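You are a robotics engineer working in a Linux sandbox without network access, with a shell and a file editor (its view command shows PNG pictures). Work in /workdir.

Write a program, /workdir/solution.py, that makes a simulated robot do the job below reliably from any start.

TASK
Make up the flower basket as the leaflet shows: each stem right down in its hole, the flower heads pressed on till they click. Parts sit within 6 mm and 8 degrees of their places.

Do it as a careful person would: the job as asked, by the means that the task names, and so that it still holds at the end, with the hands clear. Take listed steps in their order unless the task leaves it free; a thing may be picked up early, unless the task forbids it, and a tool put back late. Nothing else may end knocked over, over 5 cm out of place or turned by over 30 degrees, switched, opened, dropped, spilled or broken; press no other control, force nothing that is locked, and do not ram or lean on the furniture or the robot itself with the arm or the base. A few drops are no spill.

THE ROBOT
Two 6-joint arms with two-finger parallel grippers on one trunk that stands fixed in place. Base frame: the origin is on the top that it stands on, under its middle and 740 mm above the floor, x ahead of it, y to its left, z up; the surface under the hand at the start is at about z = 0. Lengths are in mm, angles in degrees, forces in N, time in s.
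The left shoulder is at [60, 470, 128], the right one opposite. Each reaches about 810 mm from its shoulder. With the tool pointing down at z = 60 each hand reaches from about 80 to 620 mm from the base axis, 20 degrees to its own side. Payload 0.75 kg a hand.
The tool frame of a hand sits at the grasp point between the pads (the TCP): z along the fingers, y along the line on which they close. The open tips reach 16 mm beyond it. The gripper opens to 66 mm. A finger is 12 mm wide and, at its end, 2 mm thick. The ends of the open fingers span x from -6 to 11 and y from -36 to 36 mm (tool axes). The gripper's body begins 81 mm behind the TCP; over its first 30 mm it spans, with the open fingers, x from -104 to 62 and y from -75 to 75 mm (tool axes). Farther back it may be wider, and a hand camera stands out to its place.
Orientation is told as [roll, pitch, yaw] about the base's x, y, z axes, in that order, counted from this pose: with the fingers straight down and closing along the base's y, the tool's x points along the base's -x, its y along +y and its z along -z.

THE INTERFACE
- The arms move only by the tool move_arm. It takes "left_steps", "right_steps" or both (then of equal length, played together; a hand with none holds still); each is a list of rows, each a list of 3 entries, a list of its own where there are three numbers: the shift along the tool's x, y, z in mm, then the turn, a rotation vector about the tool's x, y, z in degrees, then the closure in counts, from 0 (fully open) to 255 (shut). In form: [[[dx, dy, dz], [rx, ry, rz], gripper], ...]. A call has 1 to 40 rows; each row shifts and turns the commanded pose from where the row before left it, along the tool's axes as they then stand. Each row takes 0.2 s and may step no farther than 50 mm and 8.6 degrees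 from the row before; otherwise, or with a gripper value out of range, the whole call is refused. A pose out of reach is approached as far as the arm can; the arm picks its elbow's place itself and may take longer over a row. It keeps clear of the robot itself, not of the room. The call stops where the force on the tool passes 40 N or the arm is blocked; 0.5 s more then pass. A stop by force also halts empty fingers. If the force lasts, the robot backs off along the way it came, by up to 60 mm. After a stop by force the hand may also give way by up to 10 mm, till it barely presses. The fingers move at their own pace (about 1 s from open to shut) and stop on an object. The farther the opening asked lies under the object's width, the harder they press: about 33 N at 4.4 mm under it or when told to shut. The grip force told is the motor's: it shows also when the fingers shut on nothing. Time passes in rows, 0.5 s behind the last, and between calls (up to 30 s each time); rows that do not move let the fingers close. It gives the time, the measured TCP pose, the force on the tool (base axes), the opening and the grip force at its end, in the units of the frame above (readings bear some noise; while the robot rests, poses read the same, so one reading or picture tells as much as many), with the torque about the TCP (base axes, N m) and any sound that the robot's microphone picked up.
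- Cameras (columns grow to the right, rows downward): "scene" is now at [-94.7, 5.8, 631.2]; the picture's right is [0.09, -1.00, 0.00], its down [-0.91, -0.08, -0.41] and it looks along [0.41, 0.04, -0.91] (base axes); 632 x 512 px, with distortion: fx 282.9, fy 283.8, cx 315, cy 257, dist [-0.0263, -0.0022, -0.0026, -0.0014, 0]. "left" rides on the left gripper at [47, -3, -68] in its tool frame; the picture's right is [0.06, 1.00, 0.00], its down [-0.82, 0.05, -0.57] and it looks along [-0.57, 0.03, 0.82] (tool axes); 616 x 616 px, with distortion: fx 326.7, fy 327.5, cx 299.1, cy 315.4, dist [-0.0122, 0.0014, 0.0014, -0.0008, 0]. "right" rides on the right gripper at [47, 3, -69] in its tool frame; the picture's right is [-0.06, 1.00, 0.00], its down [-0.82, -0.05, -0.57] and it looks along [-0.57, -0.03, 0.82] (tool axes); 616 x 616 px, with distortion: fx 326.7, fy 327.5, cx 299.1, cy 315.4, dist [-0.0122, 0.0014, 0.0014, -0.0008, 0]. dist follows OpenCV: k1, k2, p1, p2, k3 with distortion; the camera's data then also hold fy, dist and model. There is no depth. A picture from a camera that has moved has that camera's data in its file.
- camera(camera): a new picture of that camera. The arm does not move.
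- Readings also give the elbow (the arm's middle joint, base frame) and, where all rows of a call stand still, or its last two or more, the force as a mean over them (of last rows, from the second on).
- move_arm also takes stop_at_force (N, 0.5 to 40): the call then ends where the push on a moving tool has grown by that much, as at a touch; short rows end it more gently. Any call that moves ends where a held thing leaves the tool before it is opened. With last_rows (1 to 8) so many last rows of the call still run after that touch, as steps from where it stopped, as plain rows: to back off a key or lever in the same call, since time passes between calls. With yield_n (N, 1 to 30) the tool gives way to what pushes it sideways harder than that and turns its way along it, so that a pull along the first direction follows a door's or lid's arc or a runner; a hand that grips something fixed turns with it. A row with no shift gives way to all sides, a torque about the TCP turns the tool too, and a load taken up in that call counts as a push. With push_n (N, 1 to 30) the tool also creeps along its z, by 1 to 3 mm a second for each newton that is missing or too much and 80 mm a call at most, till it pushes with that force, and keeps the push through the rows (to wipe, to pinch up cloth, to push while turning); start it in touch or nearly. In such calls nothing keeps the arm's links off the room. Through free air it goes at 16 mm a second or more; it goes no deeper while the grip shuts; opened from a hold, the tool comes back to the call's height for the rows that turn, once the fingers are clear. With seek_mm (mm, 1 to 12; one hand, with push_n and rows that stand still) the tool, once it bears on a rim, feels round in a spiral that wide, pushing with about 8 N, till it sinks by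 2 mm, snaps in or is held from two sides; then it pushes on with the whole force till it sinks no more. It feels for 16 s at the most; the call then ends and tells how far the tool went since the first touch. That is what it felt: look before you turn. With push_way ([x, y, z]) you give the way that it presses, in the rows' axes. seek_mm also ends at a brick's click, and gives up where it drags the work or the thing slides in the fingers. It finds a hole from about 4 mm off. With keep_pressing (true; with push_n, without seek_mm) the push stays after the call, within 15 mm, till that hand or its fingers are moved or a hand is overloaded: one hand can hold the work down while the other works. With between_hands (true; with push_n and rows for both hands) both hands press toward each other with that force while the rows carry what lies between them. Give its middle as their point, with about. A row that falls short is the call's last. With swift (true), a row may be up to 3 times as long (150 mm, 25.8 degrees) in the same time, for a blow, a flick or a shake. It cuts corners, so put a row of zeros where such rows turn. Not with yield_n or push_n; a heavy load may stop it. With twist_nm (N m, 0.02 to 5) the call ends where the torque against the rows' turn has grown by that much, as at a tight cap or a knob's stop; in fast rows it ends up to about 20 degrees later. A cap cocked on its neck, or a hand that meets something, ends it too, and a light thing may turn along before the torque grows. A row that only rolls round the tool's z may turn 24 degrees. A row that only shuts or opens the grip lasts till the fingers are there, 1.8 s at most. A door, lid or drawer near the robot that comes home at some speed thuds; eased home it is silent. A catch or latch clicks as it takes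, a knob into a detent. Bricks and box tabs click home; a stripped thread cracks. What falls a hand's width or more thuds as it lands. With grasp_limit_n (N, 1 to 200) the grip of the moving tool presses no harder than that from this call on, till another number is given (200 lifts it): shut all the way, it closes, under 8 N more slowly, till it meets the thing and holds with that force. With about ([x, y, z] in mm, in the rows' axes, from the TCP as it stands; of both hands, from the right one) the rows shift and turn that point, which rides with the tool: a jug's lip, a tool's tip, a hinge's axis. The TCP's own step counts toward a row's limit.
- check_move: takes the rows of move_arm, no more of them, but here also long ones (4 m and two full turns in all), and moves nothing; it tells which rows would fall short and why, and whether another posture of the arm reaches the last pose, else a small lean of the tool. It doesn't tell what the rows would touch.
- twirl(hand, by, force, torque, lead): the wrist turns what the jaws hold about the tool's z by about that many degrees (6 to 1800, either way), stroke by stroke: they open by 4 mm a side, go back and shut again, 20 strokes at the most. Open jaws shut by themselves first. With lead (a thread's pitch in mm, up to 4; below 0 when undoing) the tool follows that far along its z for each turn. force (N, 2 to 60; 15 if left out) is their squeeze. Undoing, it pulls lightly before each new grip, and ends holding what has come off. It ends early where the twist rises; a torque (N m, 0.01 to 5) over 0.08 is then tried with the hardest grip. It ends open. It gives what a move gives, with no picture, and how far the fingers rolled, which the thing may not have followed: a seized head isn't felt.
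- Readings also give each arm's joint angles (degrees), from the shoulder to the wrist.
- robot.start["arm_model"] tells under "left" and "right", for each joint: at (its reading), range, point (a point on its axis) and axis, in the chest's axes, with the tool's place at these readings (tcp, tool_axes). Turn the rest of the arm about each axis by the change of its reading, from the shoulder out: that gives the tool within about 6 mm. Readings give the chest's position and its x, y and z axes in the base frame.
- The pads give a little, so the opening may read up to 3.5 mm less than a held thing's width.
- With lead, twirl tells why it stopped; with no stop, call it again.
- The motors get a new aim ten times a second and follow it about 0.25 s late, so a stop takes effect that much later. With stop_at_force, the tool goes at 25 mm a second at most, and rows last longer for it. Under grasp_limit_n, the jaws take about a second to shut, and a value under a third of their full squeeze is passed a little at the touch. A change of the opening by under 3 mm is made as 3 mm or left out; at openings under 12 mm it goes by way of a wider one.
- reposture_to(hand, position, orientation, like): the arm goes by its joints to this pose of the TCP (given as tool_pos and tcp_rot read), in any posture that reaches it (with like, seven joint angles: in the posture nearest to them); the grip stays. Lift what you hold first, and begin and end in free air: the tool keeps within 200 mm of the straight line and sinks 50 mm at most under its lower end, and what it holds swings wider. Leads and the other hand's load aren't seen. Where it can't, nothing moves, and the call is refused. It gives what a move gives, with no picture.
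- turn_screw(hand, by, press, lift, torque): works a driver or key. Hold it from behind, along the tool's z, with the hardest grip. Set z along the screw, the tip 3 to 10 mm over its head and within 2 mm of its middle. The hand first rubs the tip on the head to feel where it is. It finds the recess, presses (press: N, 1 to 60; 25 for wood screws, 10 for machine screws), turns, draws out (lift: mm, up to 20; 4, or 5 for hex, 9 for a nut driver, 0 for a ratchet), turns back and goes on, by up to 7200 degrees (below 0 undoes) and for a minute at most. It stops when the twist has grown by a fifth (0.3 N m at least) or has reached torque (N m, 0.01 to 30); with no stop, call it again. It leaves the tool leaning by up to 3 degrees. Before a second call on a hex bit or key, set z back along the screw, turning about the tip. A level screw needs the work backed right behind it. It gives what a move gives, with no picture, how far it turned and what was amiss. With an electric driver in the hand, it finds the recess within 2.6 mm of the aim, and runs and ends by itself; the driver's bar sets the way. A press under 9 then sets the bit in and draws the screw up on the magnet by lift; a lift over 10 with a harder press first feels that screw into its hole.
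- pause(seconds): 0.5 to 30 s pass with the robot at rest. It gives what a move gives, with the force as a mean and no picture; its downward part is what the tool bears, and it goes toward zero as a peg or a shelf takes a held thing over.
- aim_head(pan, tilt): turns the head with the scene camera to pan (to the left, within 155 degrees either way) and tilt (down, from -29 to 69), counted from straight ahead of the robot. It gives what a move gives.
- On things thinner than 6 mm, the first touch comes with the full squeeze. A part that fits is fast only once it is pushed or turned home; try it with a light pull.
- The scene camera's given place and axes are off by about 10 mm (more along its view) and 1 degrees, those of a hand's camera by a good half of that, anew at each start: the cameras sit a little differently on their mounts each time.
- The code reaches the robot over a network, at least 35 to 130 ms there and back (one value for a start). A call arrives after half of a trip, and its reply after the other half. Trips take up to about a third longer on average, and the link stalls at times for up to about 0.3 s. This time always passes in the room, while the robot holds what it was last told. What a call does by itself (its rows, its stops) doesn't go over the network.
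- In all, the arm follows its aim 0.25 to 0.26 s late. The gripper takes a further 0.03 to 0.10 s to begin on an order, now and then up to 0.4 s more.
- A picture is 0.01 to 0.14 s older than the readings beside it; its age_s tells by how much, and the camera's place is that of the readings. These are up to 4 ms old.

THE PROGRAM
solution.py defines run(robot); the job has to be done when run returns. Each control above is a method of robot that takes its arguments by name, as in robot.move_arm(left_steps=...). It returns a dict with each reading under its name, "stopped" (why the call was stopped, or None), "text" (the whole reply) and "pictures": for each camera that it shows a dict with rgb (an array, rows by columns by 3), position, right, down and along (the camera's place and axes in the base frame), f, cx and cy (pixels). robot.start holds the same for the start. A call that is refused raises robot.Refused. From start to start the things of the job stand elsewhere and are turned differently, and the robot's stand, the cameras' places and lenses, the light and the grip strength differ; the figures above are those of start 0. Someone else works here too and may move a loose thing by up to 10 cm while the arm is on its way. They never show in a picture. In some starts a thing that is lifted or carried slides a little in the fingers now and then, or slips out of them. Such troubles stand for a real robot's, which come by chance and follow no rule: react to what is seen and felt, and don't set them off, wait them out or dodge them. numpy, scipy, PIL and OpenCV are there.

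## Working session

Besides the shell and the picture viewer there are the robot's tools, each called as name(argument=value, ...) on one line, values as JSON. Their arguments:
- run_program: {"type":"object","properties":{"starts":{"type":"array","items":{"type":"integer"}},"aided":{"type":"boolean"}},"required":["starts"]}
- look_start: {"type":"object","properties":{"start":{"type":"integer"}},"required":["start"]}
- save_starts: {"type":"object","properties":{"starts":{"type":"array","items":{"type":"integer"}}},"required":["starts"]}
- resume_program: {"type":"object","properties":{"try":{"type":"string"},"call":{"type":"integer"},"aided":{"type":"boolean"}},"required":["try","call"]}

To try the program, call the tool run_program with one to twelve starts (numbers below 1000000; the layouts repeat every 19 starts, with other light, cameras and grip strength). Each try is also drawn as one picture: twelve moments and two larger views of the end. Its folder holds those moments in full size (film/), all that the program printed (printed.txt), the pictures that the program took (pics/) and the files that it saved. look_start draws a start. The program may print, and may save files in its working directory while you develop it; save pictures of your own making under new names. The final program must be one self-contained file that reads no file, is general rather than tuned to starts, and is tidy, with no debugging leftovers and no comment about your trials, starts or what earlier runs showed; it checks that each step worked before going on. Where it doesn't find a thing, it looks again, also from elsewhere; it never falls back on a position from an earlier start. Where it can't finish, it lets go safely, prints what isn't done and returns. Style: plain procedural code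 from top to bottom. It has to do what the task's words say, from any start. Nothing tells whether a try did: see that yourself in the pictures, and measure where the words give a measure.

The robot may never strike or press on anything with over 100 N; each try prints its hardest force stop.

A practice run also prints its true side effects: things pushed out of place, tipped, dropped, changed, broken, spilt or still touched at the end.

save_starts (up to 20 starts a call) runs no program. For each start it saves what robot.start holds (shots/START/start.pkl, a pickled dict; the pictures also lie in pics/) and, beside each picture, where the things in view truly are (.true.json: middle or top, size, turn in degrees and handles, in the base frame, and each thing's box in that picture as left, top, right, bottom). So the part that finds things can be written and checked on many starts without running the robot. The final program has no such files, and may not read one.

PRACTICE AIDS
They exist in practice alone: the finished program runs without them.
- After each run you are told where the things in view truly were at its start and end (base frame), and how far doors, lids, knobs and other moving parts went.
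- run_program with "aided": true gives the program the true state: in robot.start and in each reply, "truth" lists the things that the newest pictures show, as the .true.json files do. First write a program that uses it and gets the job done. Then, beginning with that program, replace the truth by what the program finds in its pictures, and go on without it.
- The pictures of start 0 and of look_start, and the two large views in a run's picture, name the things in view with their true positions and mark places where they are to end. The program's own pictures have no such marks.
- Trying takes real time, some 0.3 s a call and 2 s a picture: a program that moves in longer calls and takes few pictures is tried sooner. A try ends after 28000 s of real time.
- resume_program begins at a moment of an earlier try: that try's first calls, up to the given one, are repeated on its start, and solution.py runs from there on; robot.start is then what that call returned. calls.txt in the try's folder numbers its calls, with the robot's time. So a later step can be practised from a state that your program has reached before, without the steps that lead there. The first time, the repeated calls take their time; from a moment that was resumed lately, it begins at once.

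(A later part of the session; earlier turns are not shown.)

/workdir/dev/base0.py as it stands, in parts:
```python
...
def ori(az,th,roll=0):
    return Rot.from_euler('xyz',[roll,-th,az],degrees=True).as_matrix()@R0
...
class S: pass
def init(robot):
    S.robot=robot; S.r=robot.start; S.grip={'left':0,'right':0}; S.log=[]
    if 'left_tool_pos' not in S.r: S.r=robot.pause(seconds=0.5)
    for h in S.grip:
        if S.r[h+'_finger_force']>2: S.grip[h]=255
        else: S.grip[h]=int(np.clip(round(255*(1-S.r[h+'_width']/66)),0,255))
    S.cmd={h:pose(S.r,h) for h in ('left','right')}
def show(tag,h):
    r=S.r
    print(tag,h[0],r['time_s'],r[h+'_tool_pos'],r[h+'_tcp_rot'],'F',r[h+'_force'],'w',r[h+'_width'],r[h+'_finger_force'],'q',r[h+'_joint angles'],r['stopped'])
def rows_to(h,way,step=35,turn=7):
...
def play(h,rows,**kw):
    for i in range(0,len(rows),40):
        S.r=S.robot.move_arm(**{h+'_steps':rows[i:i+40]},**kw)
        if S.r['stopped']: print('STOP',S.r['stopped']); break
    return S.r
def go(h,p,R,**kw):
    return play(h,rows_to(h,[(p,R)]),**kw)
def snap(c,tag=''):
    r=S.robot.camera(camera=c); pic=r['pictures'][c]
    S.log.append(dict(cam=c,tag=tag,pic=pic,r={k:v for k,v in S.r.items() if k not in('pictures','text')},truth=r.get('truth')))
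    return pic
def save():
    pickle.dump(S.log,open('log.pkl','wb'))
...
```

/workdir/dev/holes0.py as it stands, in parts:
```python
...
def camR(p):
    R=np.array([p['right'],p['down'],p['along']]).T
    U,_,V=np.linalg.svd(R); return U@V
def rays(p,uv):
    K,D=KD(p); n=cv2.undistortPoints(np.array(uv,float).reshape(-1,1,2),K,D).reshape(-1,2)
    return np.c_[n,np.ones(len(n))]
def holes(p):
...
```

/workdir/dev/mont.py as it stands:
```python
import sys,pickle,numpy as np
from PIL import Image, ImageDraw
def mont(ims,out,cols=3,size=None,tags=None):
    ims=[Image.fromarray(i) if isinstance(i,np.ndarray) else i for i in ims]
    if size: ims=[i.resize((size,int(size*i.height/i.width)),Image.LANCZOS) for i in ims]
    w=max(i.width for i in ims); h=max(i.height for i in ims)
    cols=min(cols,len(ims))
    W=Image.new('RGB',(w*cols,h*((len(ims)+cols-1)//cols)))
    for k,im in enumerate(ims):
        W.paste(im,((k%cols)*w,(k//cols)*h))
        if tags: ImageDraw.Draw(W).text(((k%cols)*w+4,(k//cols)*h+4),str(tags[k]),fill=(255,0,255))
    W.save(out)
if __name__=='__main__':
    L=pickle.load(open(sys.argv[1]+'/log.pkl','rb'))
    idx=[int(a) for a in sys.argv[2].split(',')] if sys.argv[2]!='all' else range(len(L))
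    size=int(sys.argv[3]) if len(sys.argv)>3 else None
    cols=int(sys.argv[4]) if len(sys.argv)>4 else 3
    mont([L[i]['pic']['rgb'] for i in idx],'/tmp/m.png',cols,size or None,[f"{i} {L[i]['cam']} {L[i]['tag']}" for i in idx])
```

View /tmp/m.png

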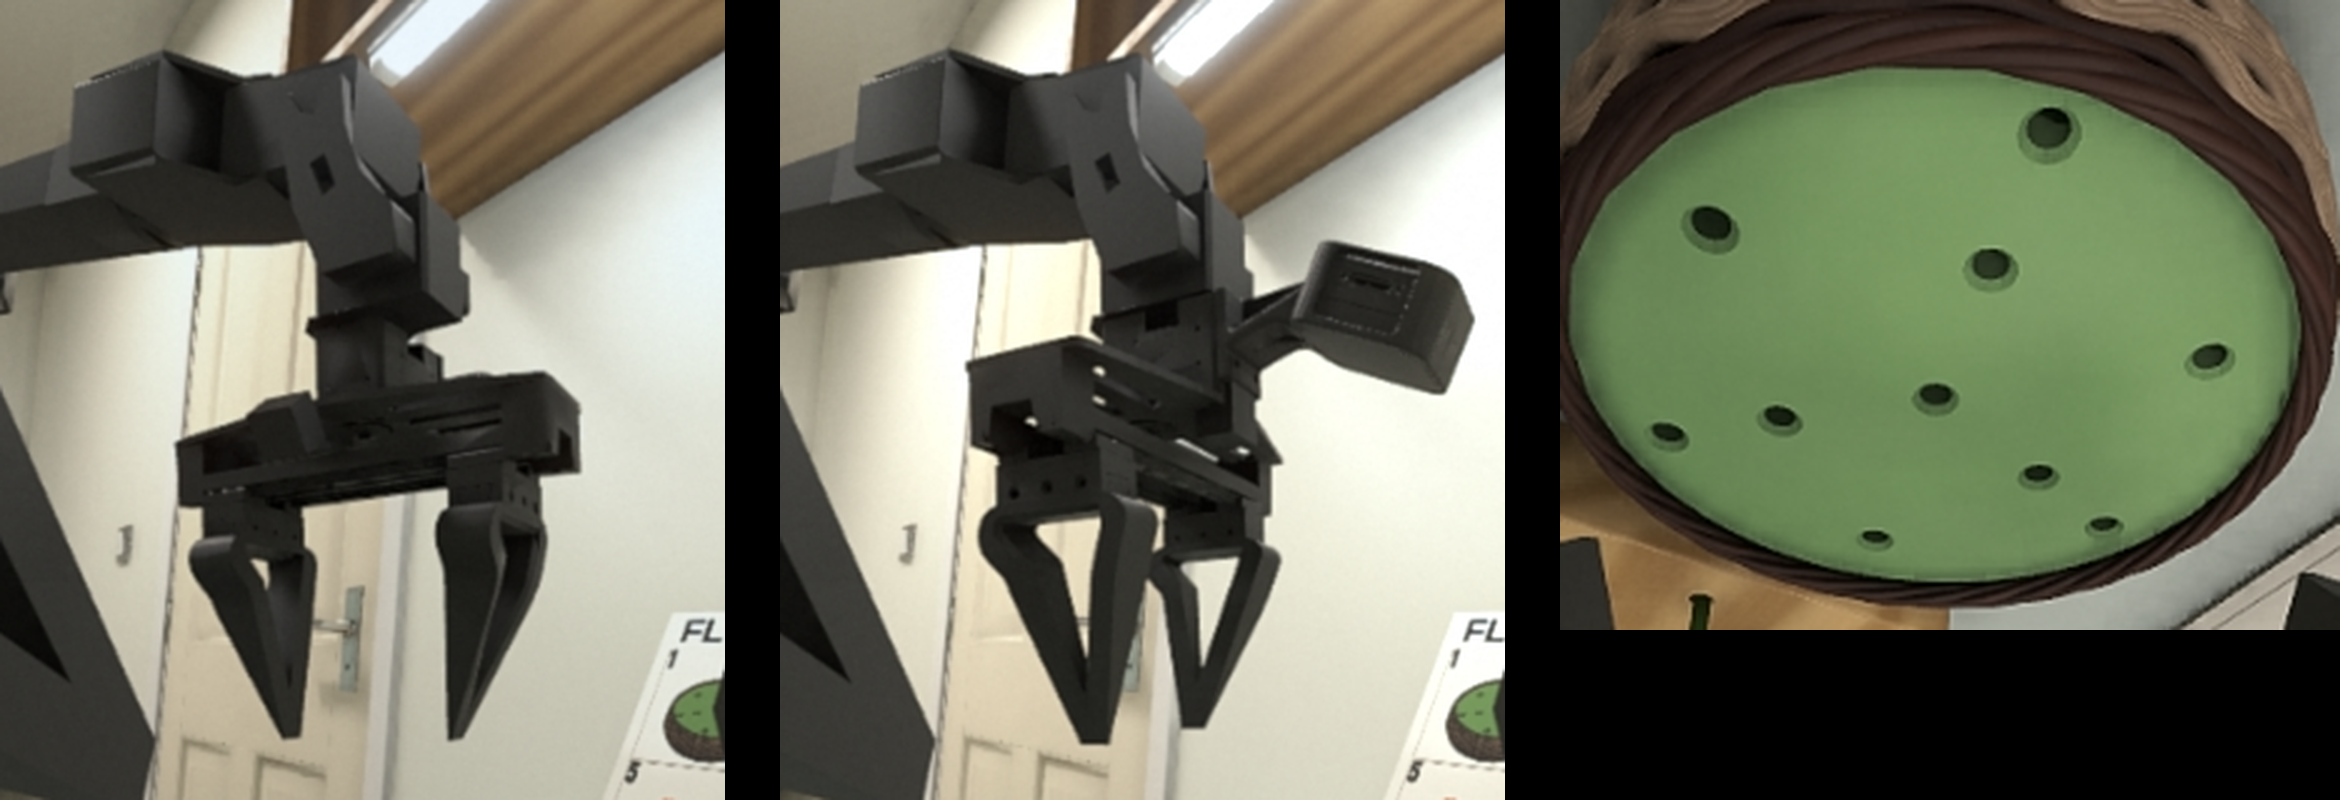

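```bash
cd /workdir; cat > dev/cal0.py <<'EOF'
import sys; sys.path.insert(0,'dev')
from holes0 import *
R0=np.diag([-1.,1,-1])
def pattern(r1=34,r2=54,r3=60):
    P=[[0,0,0]]
    for r,a0 in ((r1,0),(r2,60),(r3,0)):
        for k in range(3):
            a=np.radians(a0+120*k); P.append([r*np.cos(a),r*np.sin(a),0])
    return np.array(P,float)
def rot(ax,a): return Rot.from_rotvec(np.array(ax,float)*np.radians(a)).as_matrix()
def fk(h,q,full=False):
    s=1 if h=='right' else -1
    q1,q2,_,q3,q4,q5,q6=q
    p=np.array([60,-470*s,128.1]); R=rot([0,0,1],s*q1); J=[(p.copy(),np.array([0,0,s*1.]))]
    J.append((p.copy(),R[:,1].copy())); R=R@rot([0,1,0],q2); p=p+R@[59.55,0,300]
    J.append((p.copy(),R[:,1].copy())); R=R@rot([0,1,0],q3); p=p+R@[0,0,300]
    J.append((p.copy(),s*R[:,2])); R=R@rot([0,0,1],s*q4)
    J.append((p.copy(),R[:,1].copy())); R=R@rot([0,1,0],q5)
    J.append((p.copy(),s*R[:,2])); R=R@rot([0,0,1],s*q6); p=p+R@[0,0,199.7]
    return (p,R,J) if full else (p,R)
def pose(r,h): return np.array(r[h+'_tool_pos'],float), Rot.from_euler('xyz',r[h+'_tcp_rot'],degrees=True).as_matrix()@R0
if __name__=='__main__':
    L=pickle.load(open('runs/004_start10/log.pkl','rb'))[:20]
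    for i,e in enumerate(L):
        p=e['pic']; h=e['cam']; uv=holes(p); n=rays(p,uv); d=n@camR(p).T
        P=p['position']+d*((58-p['position'][2])/d[:,2])[:,None]
        W=pattern()@rot([0,0,1],-16).T+[266,9,58]
        c=P[np.argmin(np.linalg.norm(P-P.mean(0),axis=1))]
        idx=np.argmin(np.linalg.norm((P-c)[:,None]-(W-W[0])[None],axis=2),axis=1)
        Rc=camR(p)
        def f(x):
            X=(W[idx]-p['position']-x[:3])@(Rot.from_rotvec(x[3:]).as_matrix()@Rc)
            return ((X[:,:2]/X[:,2:]-n[:,:2])*p['f']).ravel()
        s=least_squares(f,np.zeros(6),x_scale=[1,1,1,.01,.01,.01])
        tp,tR=pose(e['r'],h); fp,fR=fk(h,e['r'][h+'_joint angles'])
        print(i,h,e['tag'],'rms %.2f'%np.sqrt(np.mean(s.fun**2)),'dp',s.x[:3],'dr',np.degrees(s.x[3:]),'dr tool',np.degrees(s.x[3:])@tR,'fk',fp-tp,Rot.from_matrix(fR@tR.T).as_rotvec(degrees=True), (p['position']-tp)@tR)
EOF
python3 dev/cal0.py
```

```text
0 right basket 60 0 rms 0.27 dp [ 0.22  2.15 -7.69] dr [ 3.47 -0.03  1.94] dr tool [-1.71 -3.03 -1.93] fk [ 0.13 -0.12  0.66] [-0.06 -0.01  0.02] [ 47.14   2.87 -68.88]
1 right basket 60 20 rms 0.22 dp [ 0.27  4.29 -5.6 ] dr [ 3.19 -0.68  1.79] dr tool [-1.53 -3.12 -1.33] fk [ 0.16 -0.05  0.44] [ 0.08  0.05 -0.01] [ 47.57   3.   -68.6 ]
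2 right basket 60 35 rms 0.22 dp [ 0.43  6.27 -2.36] dr [ 2.58 -0.85  1.51] dr tool [-1.3  -2.68 -0.9 ] fk [-0.11 -0.45  0.04] [-0.11  0.04  0.06] [ 47.76   2.8  -68.86]
3 right basket 60 45 rms 0.94 dp [-1.42  4.76 -4.38] dr [ 2.93 -1.23  1.83] dr tool [-1.56 -3.16 -1.  ] fk [-0.29  0.    0.13] [ 0.02 -0.01  0.03] [ 47.53   2.78 -68.94]
4 right basket 30 35 rms 0.22 dp [-1.05  1.01 -4.77] dr [1.46 0.31 2.84] dr tool [-2.8  -0.51 -1.48] fk [-0.5  -0.04  0.37] [-0.02  0.09  0.05] [ 47.18   3.01 -69.3 ]
5 right basket 90 35 rms 0.22 dp [ 2.33  7.61 -1.41] dr [ 2.51 -2.16 -0.19] dr tool [ 1.89 -2.51 -1.05] fk [-0.   -0.18  0.25] [-0.05 -0.02  0.01] [ 46.99   3.25 -69.26]
6 right basket 30 15 rms 0.20 dp [-0.81  0.96 -6.3 ] dr [ 2.98 -0.28  2.27] dr tool [-2.95 -1.76 -1.54] fk [-0.08  0.2  -0.51] [-0.06 -0.02  0.08] [ 47.44   2.77 -68.98]
7 right basket 95 15 rms 0.21 dp [-1.33  8.05 -4.99] dr [ 3.08 -0.97  1.16] dr tool [ 0.91 -3.   -1.41] fk [-0.11 -0.09  0.45] [-0.04  0.05  0.03] [ 47.17   3.38 -68.8 ]
8 right basket 0 0 rms 0.22 dp [-3.1  -2.92 -5.76] dr [ 3.72 -0.56  2.28] dr tool [-3.75 -0.58 -2.23] fk [ 0.03 -0.18  0.31] [-0.   -0.02  0.03] [ 47.66   2.52 -68.9 ]
9 right basket 60 -15 rms 0.32 dp [ 0.07 -0.43 -5.77] dr [ 3.66 -0.07  2.14] dr tool [-3.25 -1.37 -2.34] fk [-0.54  0.18  0.7 ] [ 0.03 -0.    0.08] [ 47.72   2.43 -69.06]
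10 left basket 60 0 rms 0.21 dp [ 4.32  2.15 -1.71] dr [-1.69  1.22 -3.34] dr tool [ 1.91 -0.86  3.33] fk [-0.31  0.08  0.42] [-0.03  0.   -0.07] [ 47.27  -2.26 -68.49]
11 left basket 60 20 rms 0.18 dp [ 4.5  -0.25 -0.31] dr [-0.88  0.15 -2.69] dr tool [ 1.42 -0.7   2.35] fk [-0.01  0.46 -0.24] [ 0.13 -0.04 -0.07] [ 48.07  -2.7  -67.89]
12 left basket 60 35 rms 0.20 dp [ 5.64 -1.41  0.96] dr [ 0.12 -0.55 -1.91] dr tool [ 0.63 -0.18  1.87] fk [ 0.05  0.15 -0.58] [ 0.13  0.   -0.05] [ 47.77  -2.29 -68.43]
13 left basket 60 45 rms 0.15 dp [ 6.82 -0.09  0.02] dr [ 0.1  -1.09 -1.15] dr tool [ 0.1  -0.47  1.51] fk [-0.43  0.36  0.17] [ 0.09 -0.07 -0.11] [ 47.58  -2.49 -68.73]
14 left basket 30 35 rms 0.17 dp [ 6.39  2.36 -0.65] dr [ 1.7  -0.4  -1.79] dr tool [-0.31  0.51  2.43] fk [ 0.17 -0.03  0.28] [-0.    0.08  0.04] [ 46.87  -2.71 -68.78]
15 left basket 90 35 rms 0.29 dp [ 2.28 -3.32  0.09] dr [-2.24 -0.7  -1.81] dr tool [ 0.46 -2.26  1.86] fk [0.24 0.11 0.33] [ 0.03 -0.05 -0.08] [ 47.11  -2.54 -68.44]
16 left basket 30 15 rms 0.20 dp [ 4.64  2.36 -0.91] dr [ 0.15  0.36 -2.86] dr tool [0.81 0.39 2.74] fk [0.16 0.24 0.12] [0.06 0.11 0.06] [ 46.69  -2.76 -68.77]
17 left basket 95 15 rms 0.31 dp [ 1.76 -2.13 -0.88] dr [-1.68  0.6  -2.71] dr tool [ 1.15 -1.75  2.48] fk [-0.14  0.3   0.2 ] [ 0.02 -0.04 -0.12] [ 47.15  -2.82 -68.8 ]
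18 left basket 0 0 rms 0.24 dp [ 2.45  5.52 -0.16] dr [-0.62  0.31 -3.6 ] dr tool [0.65 0.33 3.59] fk [-0.27 -0.2   0.2 ] [-0.04  0.03 -0.06] [ 47.1   -2.54 -68.6 ]
19 left basket 60 -15 rms 0.23 dp [ 3.6   3.94 -0.4 ] dr [-1.36  0.58 -3.89] dr tool [ 0.95 -0.38  4.03] fk [ 0.07 -0.1   0.26] [-0.    0.05  0.03] [ 46.94  -2.42 -68.43]
```

```bash
cd /workdir; cat > dev/cal1.py <<'EOF'
import sys; sys.path.insert(0,'dev')
from cal0 import *
L=pickle.load(open('runs/004_start10/log.pkl','rb'))[:20]
def gtorque(h,q):
    p,R,J=fk(h,q,True)
    sh,el,wr=J[1][0],J[2][0],J[4][0]
    m=[(0.8,sh+(el-sh)*.7,1),(0.5,el+(wr-el)*.55,2),(0.25,el+(wr-el)*.85,3),(0.1,wr+R[:,2]*45,4),(0.55,wr+R@[-10,0,100],5)]
    return np.array([sum(np.cross(c-J[j][0],[0,0,-9.81e-3*mm])@J[j][1] for mm,c,l in m if l>=j) for j in range(6)])
D=[]
for i,e in enumerate(L):
    p=e['pic']; h=e['cam']; uv=holes(p); n=rays(p,uv); d=n@camR(p).T
    P=p['position']+d*((58-p['position'][2])/d[:,2])[:,None]
    W=pattern()@rot([0,0,1],-16).T
    c=P[np.argmin(np.linalg.norm(P-P.mean(0),axis=1))]
    idx=np.argmin(np.linalg.norm((P-c)[:,None]-(W-W[0])[None],axis=2),axis=1)
    q=e['r'][h+'_joint angles']
    if i==3: continue
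    D.append((h,q,p,n,idx,gtorque(h,q)))
    if h=='right': print(i,D[-1][-1])
def camfix(h,q,p,dq,mount):
    tp,tR,J=fk(h,q,True); c=p['position'].copy(); R=camR(p)
    c=c+tR@mount[:3]; R=Rot.from_rotvec(tR@np.radians(mount[3:])).as_matrix()@R
    for j in range(5,-1,-1):
        Q=rot(J[j][1],dq[j]); c=J[j][0]+Q@(c-J[j][0]); R=Q@R
    return c,R
for mode in ('off','off+flex','off+flex+back'):
    def res(x,pr=True):
        out=[]
        W=pattern(*x[4:7])@rot([0,0,1],x[3]).T+x[:3]
        for h,q,p,n,idx,g in D:
            a=x[7:31] if h=='right' else x[31:55]
            dq=a[:6]+a[12:18]*g+a[18:24]*np.tanh(g/0.03)
            c,R=camfix(h,q,p,dq,a[6:12]); X=(W[idx]-c)@R
            out.append(((X[:,:2]/X[:,2:]-n[:,:2])*p['f']).ravel())
        if not pr: return out
        sig=np.r_[[2]*6,[4]*3,[.6]*3,[2 if 'flex' in mode else 1e-3]*6,[1 if 'back' in mode else 1e-3]*6]
        return np.concatenate(out+[x[7:31]/sig*.5,x[31:55]/sig*.5,(x[:2]-[266,9])/1.,[(x[3]+16)/1.]])
    s=least_squares(res,np.r_[266,9,58,-16,34,54,60,np.zeros(48)])
    x=s.x; print(mode,x[:7]); 
    for a in (x[7:31],x[31:55]): print('  off',a[:6],'mount',a[6:12],'flex',a[12:18],'back',a[18:])
    print('  rms',np.array([np.sqrt(np.mean(r**2)) for r in res(x,False)]))
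EOF
python3 dev/cal1.py
```

```text
0 [ 0.    7.55  3.34  0.01  0.05 -0.  ]
1 [ 0.    5.65  3.55  0.04  0.23 -0.  ]
2 [ 0.    4.37  3.52  0.07  0.35 -0.  ]
4 [ 0.    5.17  3.41  0.3   0.12 -0.  ]
5 [ 0.    4.62  3.48 -0.21  0.24 -0.  ]
6 [ 0.    6.33  3.49  0.15  0.14 -0.  ]
7 [ 0.    6.22  3.51 -0.11  0.16 -0.  ]
8 [ 0.    7.62  3.29  0.06  0.02 -0.  ]
9 [ 0.    8.24  3.03  0.02 -0.01 -0.  ]
off [269.    11.04  51.43 -15.63  35.78  57.13  63.07]
  off [-0.15 -0.3   0.93  1.55 -3.28 -2.35] mount [ 2.48 -2.03 -0.98 -0.03 -0.56 -0.07] flex [-0.  0.  0.  0. -0. -0.] back [ 0. -0.  0.  0.  0. -0.]
  off [-1.23  0.28  0.13  1.98  0.37 -3.52] mount [ 1.32 -0.08 -6.35 -0.06 -1.27  0.51] flex [-0.  0. -0.  0. -0. -0.] back [-0.  0.  0.  0.  0. -0.]
  rms [0.75 0.31 0.41 0.37 0.51 0.43 0.32 0.52 0.64 0.43 0.94 0.4  0.4  0.24 0.29 0.52 0.62 0.45 0.35]
off+flex [266.75  10.49  52.36 -15.58  34.91  55.74  61.54]
  off [ 0.06 -0.28 -0.28  1.51 -2.9  -2.16] mount [ 1.72 -2.3   2.08 -0.09 -0.76 -0.08] flex [-0.    0.03  0.32  0.02 -0.82 -0.05] back [-0. -0. -0. -0.  0. -0.]
  off [-0.94 -0.18  1.47  1.91  0.29 -3.24] mount [-0.67 -0.6  -0.52 -0.17 -1.16  0.47] flex [ 0.    0.02 -0.32  0.54  0.17 -0.06] back [-0. -0.  0.  0.  0. -0.]
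  rms [0.75 0.27 0.39 0.26 0.48 0.3  0.43 0.37 0.55 0.42 0.7  0.27 0.39 0.31 0.34 0.64 0.58 0.34 0.4 ]
off+flex+back [267.13  10.25  56.26 -15.59  34.5   55.09  60.8 ]
  off [ 0.03  0.23 -0.47  1.5  -2.54 -2.08] mount [ 1.29 -2.78  0.57 -0.17 -0.77 -0.18] flex [-0.    0.    0.21 -0.7  -1.5  -0.09] back [ 0.    0.06 -0.12 -0.    0.21 -0.75]
  off [-0.97  0.07  0.76  1.9   0.59 -3.47] mount [-1.57 -0.44 -0.74 -0.1  -1.09  0.28] flex [ 0.    0.   -0.31 -0.23 -0.47 -0.08] back [ 0.    0.02  0.19  0.05  0.11 -0.64]
  rms [0.37 0.38 0.28 0.25 0.52 0.26 0.33 0.3  0.32 0.43 0.58 0.31 0.25 0.28 0.34 0.64 0.49 0.32 0.34]
```

```bash
cd /workdir; cat > dev/kin0.py <<'EOF'
SIDE={'right':1,'left':-1}
def rx(a): c,s=np.cos(np.radians(a)),np.sin(np.radians(a)); return np.array([[1,0,0],[0,c,-s],[0,s,c]])
def ry(a): c,s=np.cos(np.radians(a)),np.sin(np.radians(a)); return np.array([[c,0,s],[0,1,0],[-s,0,c]])
def rz(a): c,s=np.cos(np.radians(a)),np.sin(np.radians(a)); return np.array([[c,-s,0],[s,c,0],[0,0,1]])
UP=np.hypot(59.55,300); BEND=np.degrees(np.arctan2(59.55,300))
def fk(h,q):
    s=SIDE[h]; R=rz(s*q[0])@ry(q[1]); p=np.array([60,-470*s,128.1])+R@[59.55,0,300]
    R=R@ry(q[2]); p=p+R[:,2]*300
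    R=R@rz(s*q[3])@ry(q[4])@rz(s*q[5])
    return p+R[:,2]*199.7,R
def ik(h,p,R):
    s=SIDE[h]; w=np.array(p)-R[:,2]*199.7-[60,-470*s,128.1]
    az=np.degrees(np.arctan2(w[1],w[0])); d=np.linalg.norm(w)
    if d>UP+299: return None
    el=np.degrees(np.arccos((d*d-UP*UP-9e4)/(600*UP)))
    q2=np.degrees(np.arctan2(np.hypot(w[0],w[1]),w[2])-np.arccos((d*d+UP*UP-9e4)/(2*d*UP)))-BEND
    M=(rz(az)@ry(q2+el+BEND)).T@R
    return np.array([s*az,q2,el+BEND,s*np.degrees(np.arctan2(M[1,2],M[0,2])),np.degrees(np.arccos(M[2,2])),s*np.degrees(np.arctan2(M[2,1],-M[2,0]))])
def qmeas(h): return ik(h,*pose(S.r,h))
EOF
cat > dev/e3.py <<'EOF'
def run(robot):
    init(robot); h='right'
    go('left',[280,300,260],ori(-20,0))
    rng=np.random.default_rng(0); D=[]
    go(h,[290,-20,220],ori(60,35)); q0=ik(h,*S.cmd[h])
    def goq(qs,tag):
        play(h,rows_to(h,[fk(h,q) for q in qs])); m=qmeas(h); D.append((tag,np.array(qs),m,S.r[h+'_force'],S.r[h+'_wrist_torque'])); print(tag,m-qs[-1],pose(S.r,h)[0]-fk(h,qs[-1])[0])
    for k in range(10):
        q=q0+rng.normal(size=6)*[1,1,1,2,2,2]; goq([q,q],'jump')
    for amp,n,rep in ((0.8,6,1),(0.8,6,2),(1.2,10,1)):
      for k in range(4):
        q=q0+rng.normal(size=6)*[1,1,1,2,2,2]
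        goq([q]+[q+np.array([.4,.6,1,1,1,1])*amp*(1-i/n)*(-1)**i for i in range(n) for _ in range(rep)]+[q],f'dither {amp} {n} {rep}')
    q=q0.copy()
    for sg in (1,-1,1):
        for k in range(10):
            q=q+sg*0.12*np.array([.6,1,1,1.5,1.5,1.5]); goq([q],f'creep {sg}')
    pickle.dump(D,open('fr.pkl','wb'))
    T=robot.start['truth']
    def view(h,P,az,th,dist,tag,off=.3):
        R=ori(az,th); cam=R@np.array([47,0,-68.]); al=R@np.array([-.57,0,.82]); dn=R@np.array([-.82,0,-.57])
        p=np.array(P)-(al*np.cos(off)-dn*np.sin(off))*dist-cam
        q=ik(h,p,R); print(tag,p,q)
        go(h,p,R); snap(h,tag)
    view('right',[262,-125,65],20,45,130,'short')
    view('right',[320,-119,95],40,45,130,'long')
    go('right',[250,-230,230],ori(30,30))
    view('right',[277,-289,70],20,45,125,'sprig')
    go('right',[250,-230,230],ori(30,30))
    view('right',[381,-169,160],30,55,130,'lily',.1)
    go('right',[250,-230,300],ori(30,30))
    go('left',[280,220,160],ori(-30,30))
    view('left',[278,192,20],-40,45,125,'cosmos',.1)
    view('left',[346,198,25],-40,40,125,'pompom',.25)
    save()
EOF
cat dev/base0.py dev/kin0.py dev/e3.py > solution.py
```

```text
(no output)
```

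run_program(starts=[2], aided=true)

```text
start 2: the program ran to its end; ended at 93 s after 70 calls; force stops 0; side effects: none; picture: runs/005_start2/film.png
truly, at the start (base frame, mm): foam-filled basket middle [314.0, 40.0, 31.0], turned -90.0 degrees; short stem middle [262.0, -125.0, 44.0], turned -85.0 degrees; long stem middle [320.0, -119.0, 59.0], turned -85.0 degrees; leaf sprig middle [277.0, -289.0, 48.0], turned -85.0 degrees; short stem middle [267.0, -179.0, 44.0], turned -85.0 degrees; long stem middle [325.0, -174.0, 59.0], turned -85.0 degrees; leaf sprig middle [335.0, -283.0, 48.0], turned -85.0 degrees; short stem middle [272.0, -234.0, 44.0], turned -85.0 degrees; long stem middle [330.0, -229.0, 59.0], turned -85.0 degrees; leaf sprig middle [388.0, -223.0, 48.0], turned -85.0 degrees; lily middle [381.0, -169.0, 89.0], turned -85.0 degrees; cosmos head middle [267.0, 332.0, 17.0], turned -86.0 degrees; pompom head middle [341.0, 337.0, 24.0], turned -86.0 degrees; cosmos head middle [272.0, 262.0, 17.0], turned -86.0 degrees; pompom head middle [346.0, 268.0, 24.0], turned -86.0 degrees; cosmos head middle [278.0, 192.0, 17.0], turned -86.0 degrees
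truly, at the end (base frame, mm): foam-filled basket middle [314.0, 40.0, 31.0], turned -90.0 degrees; short stem middle [262.0, -125.0, 44.0], turned -85.0 degrees; long stem middle [320.0, -119.0, 59.0], turned -85.0 degrees; leaf sprig middle [277.0, -289.0, 48.0], turned -85.0 degrees; short stem middle [267.0, -179.0, 44.0], turned -85.0 degrees; long stem middle [325.0, -174.0, 59.0], turned -85.0 degrees; leaf sprig middle [335.0, -284.0, 48.0], turned -85.0 degrees; short stem middle [272.0, -234.0, 44.0], turned -85.0 degrees; long stem middle [330.0, -229.0, 59.0], turned -85.0 degrees; leaf sprig middle [388.0, -223.0, 48.0], turned -85.0 degrees; lily middle [384.0, -169.0, 89.0], turned -85.0 degrees; cosmos head middle [267.0, 332.0, 17.0], turned -86.0 degrees; cosmos head middle [282.0, 275.0, 17.0], turned -82.0 degrees; pompom head middle [346.0, 268.0, 24.0], turned -86.0 degrees; cosmos head middle [278.0, 193.0, 17.0], turned -86.0 degrees; pompom head middle [352.0, 198.0, 24.0], turned -86.0 degrees
 -0.06  0.42 -0.34 -0.57 -0.01] [ 1.53 -0.69 -1.36]
creep 1 [-0.04 -0.17  0.32 -0.41 -0.19 -0.15] [ 0.85 -1.35 -0.4 ]
creep 1 [-0.07 -0.26  0.14 -0.28 -0.26 -0.25] [ 1.18 -0.71  1.85]
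creep 1 [ 0.17 -0.42  0.19 -0.72 -0.48  0.69] [ 0.42 -0.05  3.29]
creep 1 [ 0.1  -0.41  0.16 -0.52 -0.01  0.47] [-0.04 -1.18  2.52]
creep 1 [-0.   -0.37  0.04 -0.52 -0.17  0.15] [ 1.21 -0.7   3.24]
creep 1 [-0.03 -0.4  -0.09 -0.26 -0.28  0.16] [1.17 0.19 4.65]
creep -1 [ 0.04 -0.17  0.02 -0.25 -0.08  0.37] [ 0.31 -0.2   1.54]
creep -1 [ 0.13 -0.03  0.13 -0.13 -0.2   0.26] [-0.74  0.42 -0.28]
creep -1 [ 0.15  0.02  0.39 -0.13 -0.26  0.25] [-1.18 -0.15 -2.41]
creep -1 [ 0.25  0.15  0.48 -0.32  0.18  0.53] [-2.12 -1.31 -4.95]
creep -1 [ 0.37  0.23  0.65 -0.73  0.1   0.96] [-2.15 -1.55 -6.7 ]
creep -1 [ 0.33  0.39  0.65 -0.38 -0.04  0.41] [-2.47 -0.69 -7.86]
creep -1 [ 0.4   0.47  0.8  -0.34  0.06  0.68] [-3.39 -1.01 -9.83]
creep -1 [ 0.41  0.59  0.85 -0.71  0.15  0.75] [ -2.7   -1.62 -11.41]
creep -1 [ 0.41  0.64  0.59 -0.6   0.19  0.8 ] [ -2.5   -0.61 -10.1 ]
creep -1 [ 0.23  0.82  0.52 -0.33  0.18  0.63] [ -1.5  -0.5 -11.3]
creep 1 [ 0.14  0.67  0.41 -0.57 -0.07  0.39] [ 0.1  -0.31 -8.6 ]
creep 1 [ 0.09  0.55  0.25 -0.61  0.08  0.29] [ 0.6  -0.62 -6.71]
creep 1 [ 0.07  0.37  0.15 -0.76 -0.06  0.23] [ 1.31 -0.41 -4.13]
creep 1 [-0.01  0.23  0.13 -0.15 -0.18  0.02] [ 0.63  0.11 -2.56]
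creep 1 [ 0.14  0.15  0.06 -0.42 -0.25  0.18] [ 0.15  0.75 -1.2 ]
creep 1 [ 0.04 -0.01  0.09 -0.09 -0.28 -0.1 ] [0.08 0.49 0.05]
creep 1 [ 0.07 -0.13  0.03 -0.36  0.06  0.48] [ 0.12 -0.55  0.79]
creep 1 [ 0.15 -0.22  0.06 -0.63 -0.19  0.49] [ 0.36 -0.08  1.92]
creep 1 [ 0.15 -0.38  0.08 -0.82 -0.17  0.56] [ 0.71 -0.6   3.14]
creep 1 [ 0.11 -0.5   0.02 -0.45 -0.09  0.41] [ 0.07 -0.51  4.35]
short [ 230.09 -136.61  109.87] [ 82.53  -2.39 129.08 -59.33  46.84 102.75]
long [ 293.99 -140.83  139.87] [ 62.18  -9.11 129.7  -44.1   22.56  57.9 ]
STOP stopped in row 4 (right hand): the arm was blocked (upper arm on something outside); the commanded pose is now the measured one
sprig [ 249.26 -299.1   112.57] [ 65.23 -34.72 155.79 -55.22  37.68  84.21]
STOP stopped in row 4 (right hand): the arm was blocked (upper arm on something outside); the commanded pose is now the measured one
lily [ 340.76 -192.24  172.9 ] [ 54.64 -15.34 134.4  -67.75  21.65  80.98]
cosmos [248.34 216.89  39.4 ] [  63.72   -7.59  154.99 -120.02   19.18  138.72]
pompom [323.85 216.58  64.63] [ 45.92  -5.84 141.62 -41.07   5.79  45.46]
```

```bash
cd /workdir; head -26 runs/005_start2/printed.txt | cut -c1-120; python3 dev/mont.py runs/005_start2 all 0 3
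```

```text
jump [ 0.16 -0.01 -0.7  -0.48  0.69  0.09] [0.12 0.47 3.83]
jump [ 0.08 -0.42  0.49 -0.08  0.26  0.22] [-1.68 -2.62 -0.34]
jump [ 0.14  0.65  0.53 -0.33  0.24  0.24] [ -0.93  -0.94 -10.17]
jump [ 0.06 -0.17 -0.69 -0.74  0.37  0.12] [1.7  0.41 5.75]
jump [-0.05  0.79 -0.13 -0.17  0.13  0.24] [ 1.38  0.88 -6.32]
jump [ 0.3   1.04 -0.66 -0.39  0.2   0.07] [ 0.15  3.77 -4.82]
jump [-0.02  0.97 -0.43 -0.22  0.45 -0.15] [ 1.42  1.24 -6.52]
jump [-0.03  0.02  0.2   0.21 -0.27 -0.26] [-0.32  0.22 -1.17]
jump [ 0.03 -0.4  -0.02 -0.3   0.46  0.14] [-0.16 -1.91  2.9 ]
jump [ 0.04  0.47 -0.03 -0.12  0.43  0.05] [-0.2  -0.31 -4.86]
dither 0.8 6 1 [ 0.3   0.34  0.56 -0.13 -0.06  0.19] [-2.6  -0.13 -6.73]
dither 0.8 6 1 [ 0.39 -0.27  0.35 -0.43  0.27  0.3 ] [-2.97 -1.16 -0.45]
dither 0.8 6 1 [ 0.11  0.67  0.05 -0.3   0.34  0.3 ] [-0.19 -0.06 -6.76]
dither 0.8 6 1 [ 0.13 -0.26  0.75 -0.3  -0.24  0.15] [-1.5  -1.98 -2.49]
dither 0.8 6 2 [ 0.24  0.73  0.14 -0.88  0.24  0.82] [ 0.03 -0.21 -7.97]
dither 0.8 6 2 [ 0.14 -0.16  0.42 -0.26 -0.25  0.18] [-0.96 -0.63 -1.04]
dither 0.8 6 2 [ 0.19  0.41  0.37 -0.36  0.2   0.08] [-1.08 -0.59 -6.59]
dither 0.8 6 2 [ 0.05  0.64  0.17 -0.11  0.19 -0.14] [-0.14 -0.01 -7.22]
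dither 1.2 10 1 [ 0.05 -0.05  0.39 -0.64 -0.17  0.29] [ 0.56 -1.4  -1.95]
dither 1.2 10 1 [ 0.12  0.69  0.2  -0.37 -0.4   0.51] [ 0.58  1.3  -6.58]
dither 1.2 10 1 [-0.08 -0.16  0.43 -0.19 -0.21 -0.07] [ 0.48 -1.57 -1.19]
dither 1.2 10 1 [-0.08  0.17  0.82 -0.19 -0.27  0.17] [ 0.2  -2.11 -6.96]
creep 1 [ 0.02  0.39  0.14 -0.66 -0.11  0.32] [ 1.6  -0.31 -4.1 ]
creep 1 [-0.09  0.26  0.49 -0.09 -0.41  0.05] [ 0.8  -0.62 -5.01]
creep 1 [-0.06  0.1   0.4  -0.21 -0.38  0.08] [ 0.81 -0.61 -2.93]
creep 1 [-0.1  -0.06  0.42 -0.34 -0.57 -0.01] [ 1.53 -0.69 -1.36]
```

View /tmp/m.png

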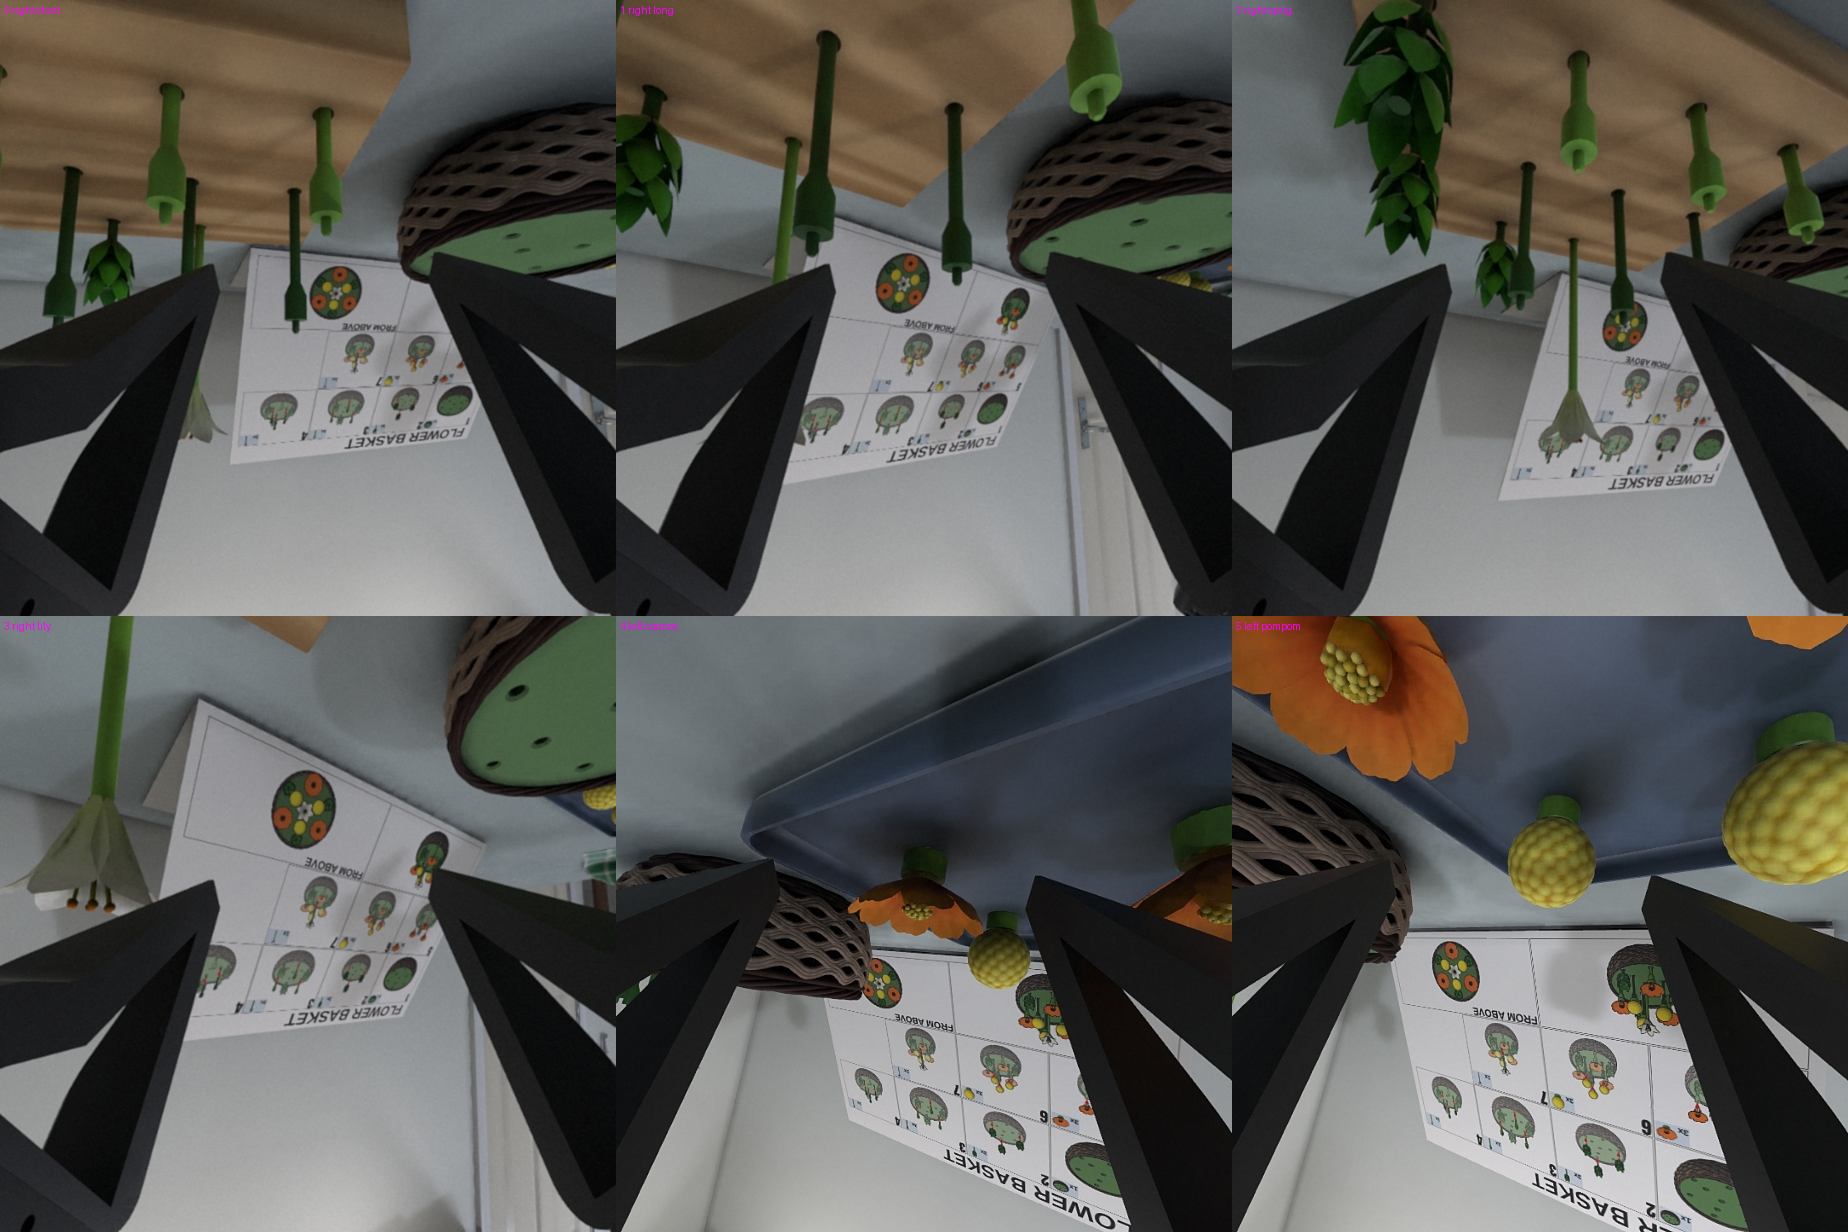

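```bash
cd /workdir; cat > dev/e4.py <<'EOF'
def run(robot):
    init(robot)
    for h,sg in (('left',-1),('right',1)):
        p=[280,-sg*250,260]
        S.r=robot.reposture_to(hand=h,position=p,orientation=[0,-20,sg*45]); S.cmd[h]=(np.array(p,float),ori(sg*45,20)); show('rep',h)
    D=[]
    for h,sg in (('right',1),('left',-1)):
        for p,az,th in (([300,-sg*200,220],45,20),([300,0,230],60,35),([330,sg*70,200],62,38)):
            go(h,p,ori(sg*az,th)); q0=ik(h,*S.cmd[h]); E=[]
            for pat in ([1,1,1,1,1,1],[1,-1,1,-1,-1,1]):
              for s in (1,-1):
                d=s*np.array(pat)*np.array([1.5,1.6,2.2,2,2,2])
                play(h,rows_to(h,[fk(h,q0-d)]*2))
                play(h,rows_to(h,[fk(h,q0-d*(1-k/5)) for k in range(1,6)]+[fk(h,q0)]*2))
                e=q0-qmeas(h); qr=np.delete(S.r[h+'_joint angles'],2)
                S.r=robot.pause(seconds=1); e2=q0-qmeas(h)
                print(h,p,np.sign(d).astype(int),e,e2,S.r[h+'_force']); D.append((h,q0,d,e,e2))
        go(h,[280,-sg*250,260],ori(sg*45,20))
    pickle.dump(D,open('fr.pkl','wb'))
EOF
cat dev/base0.py dev/kin0.py dev/e4.py > solution.py
```

```text
(no output)
```

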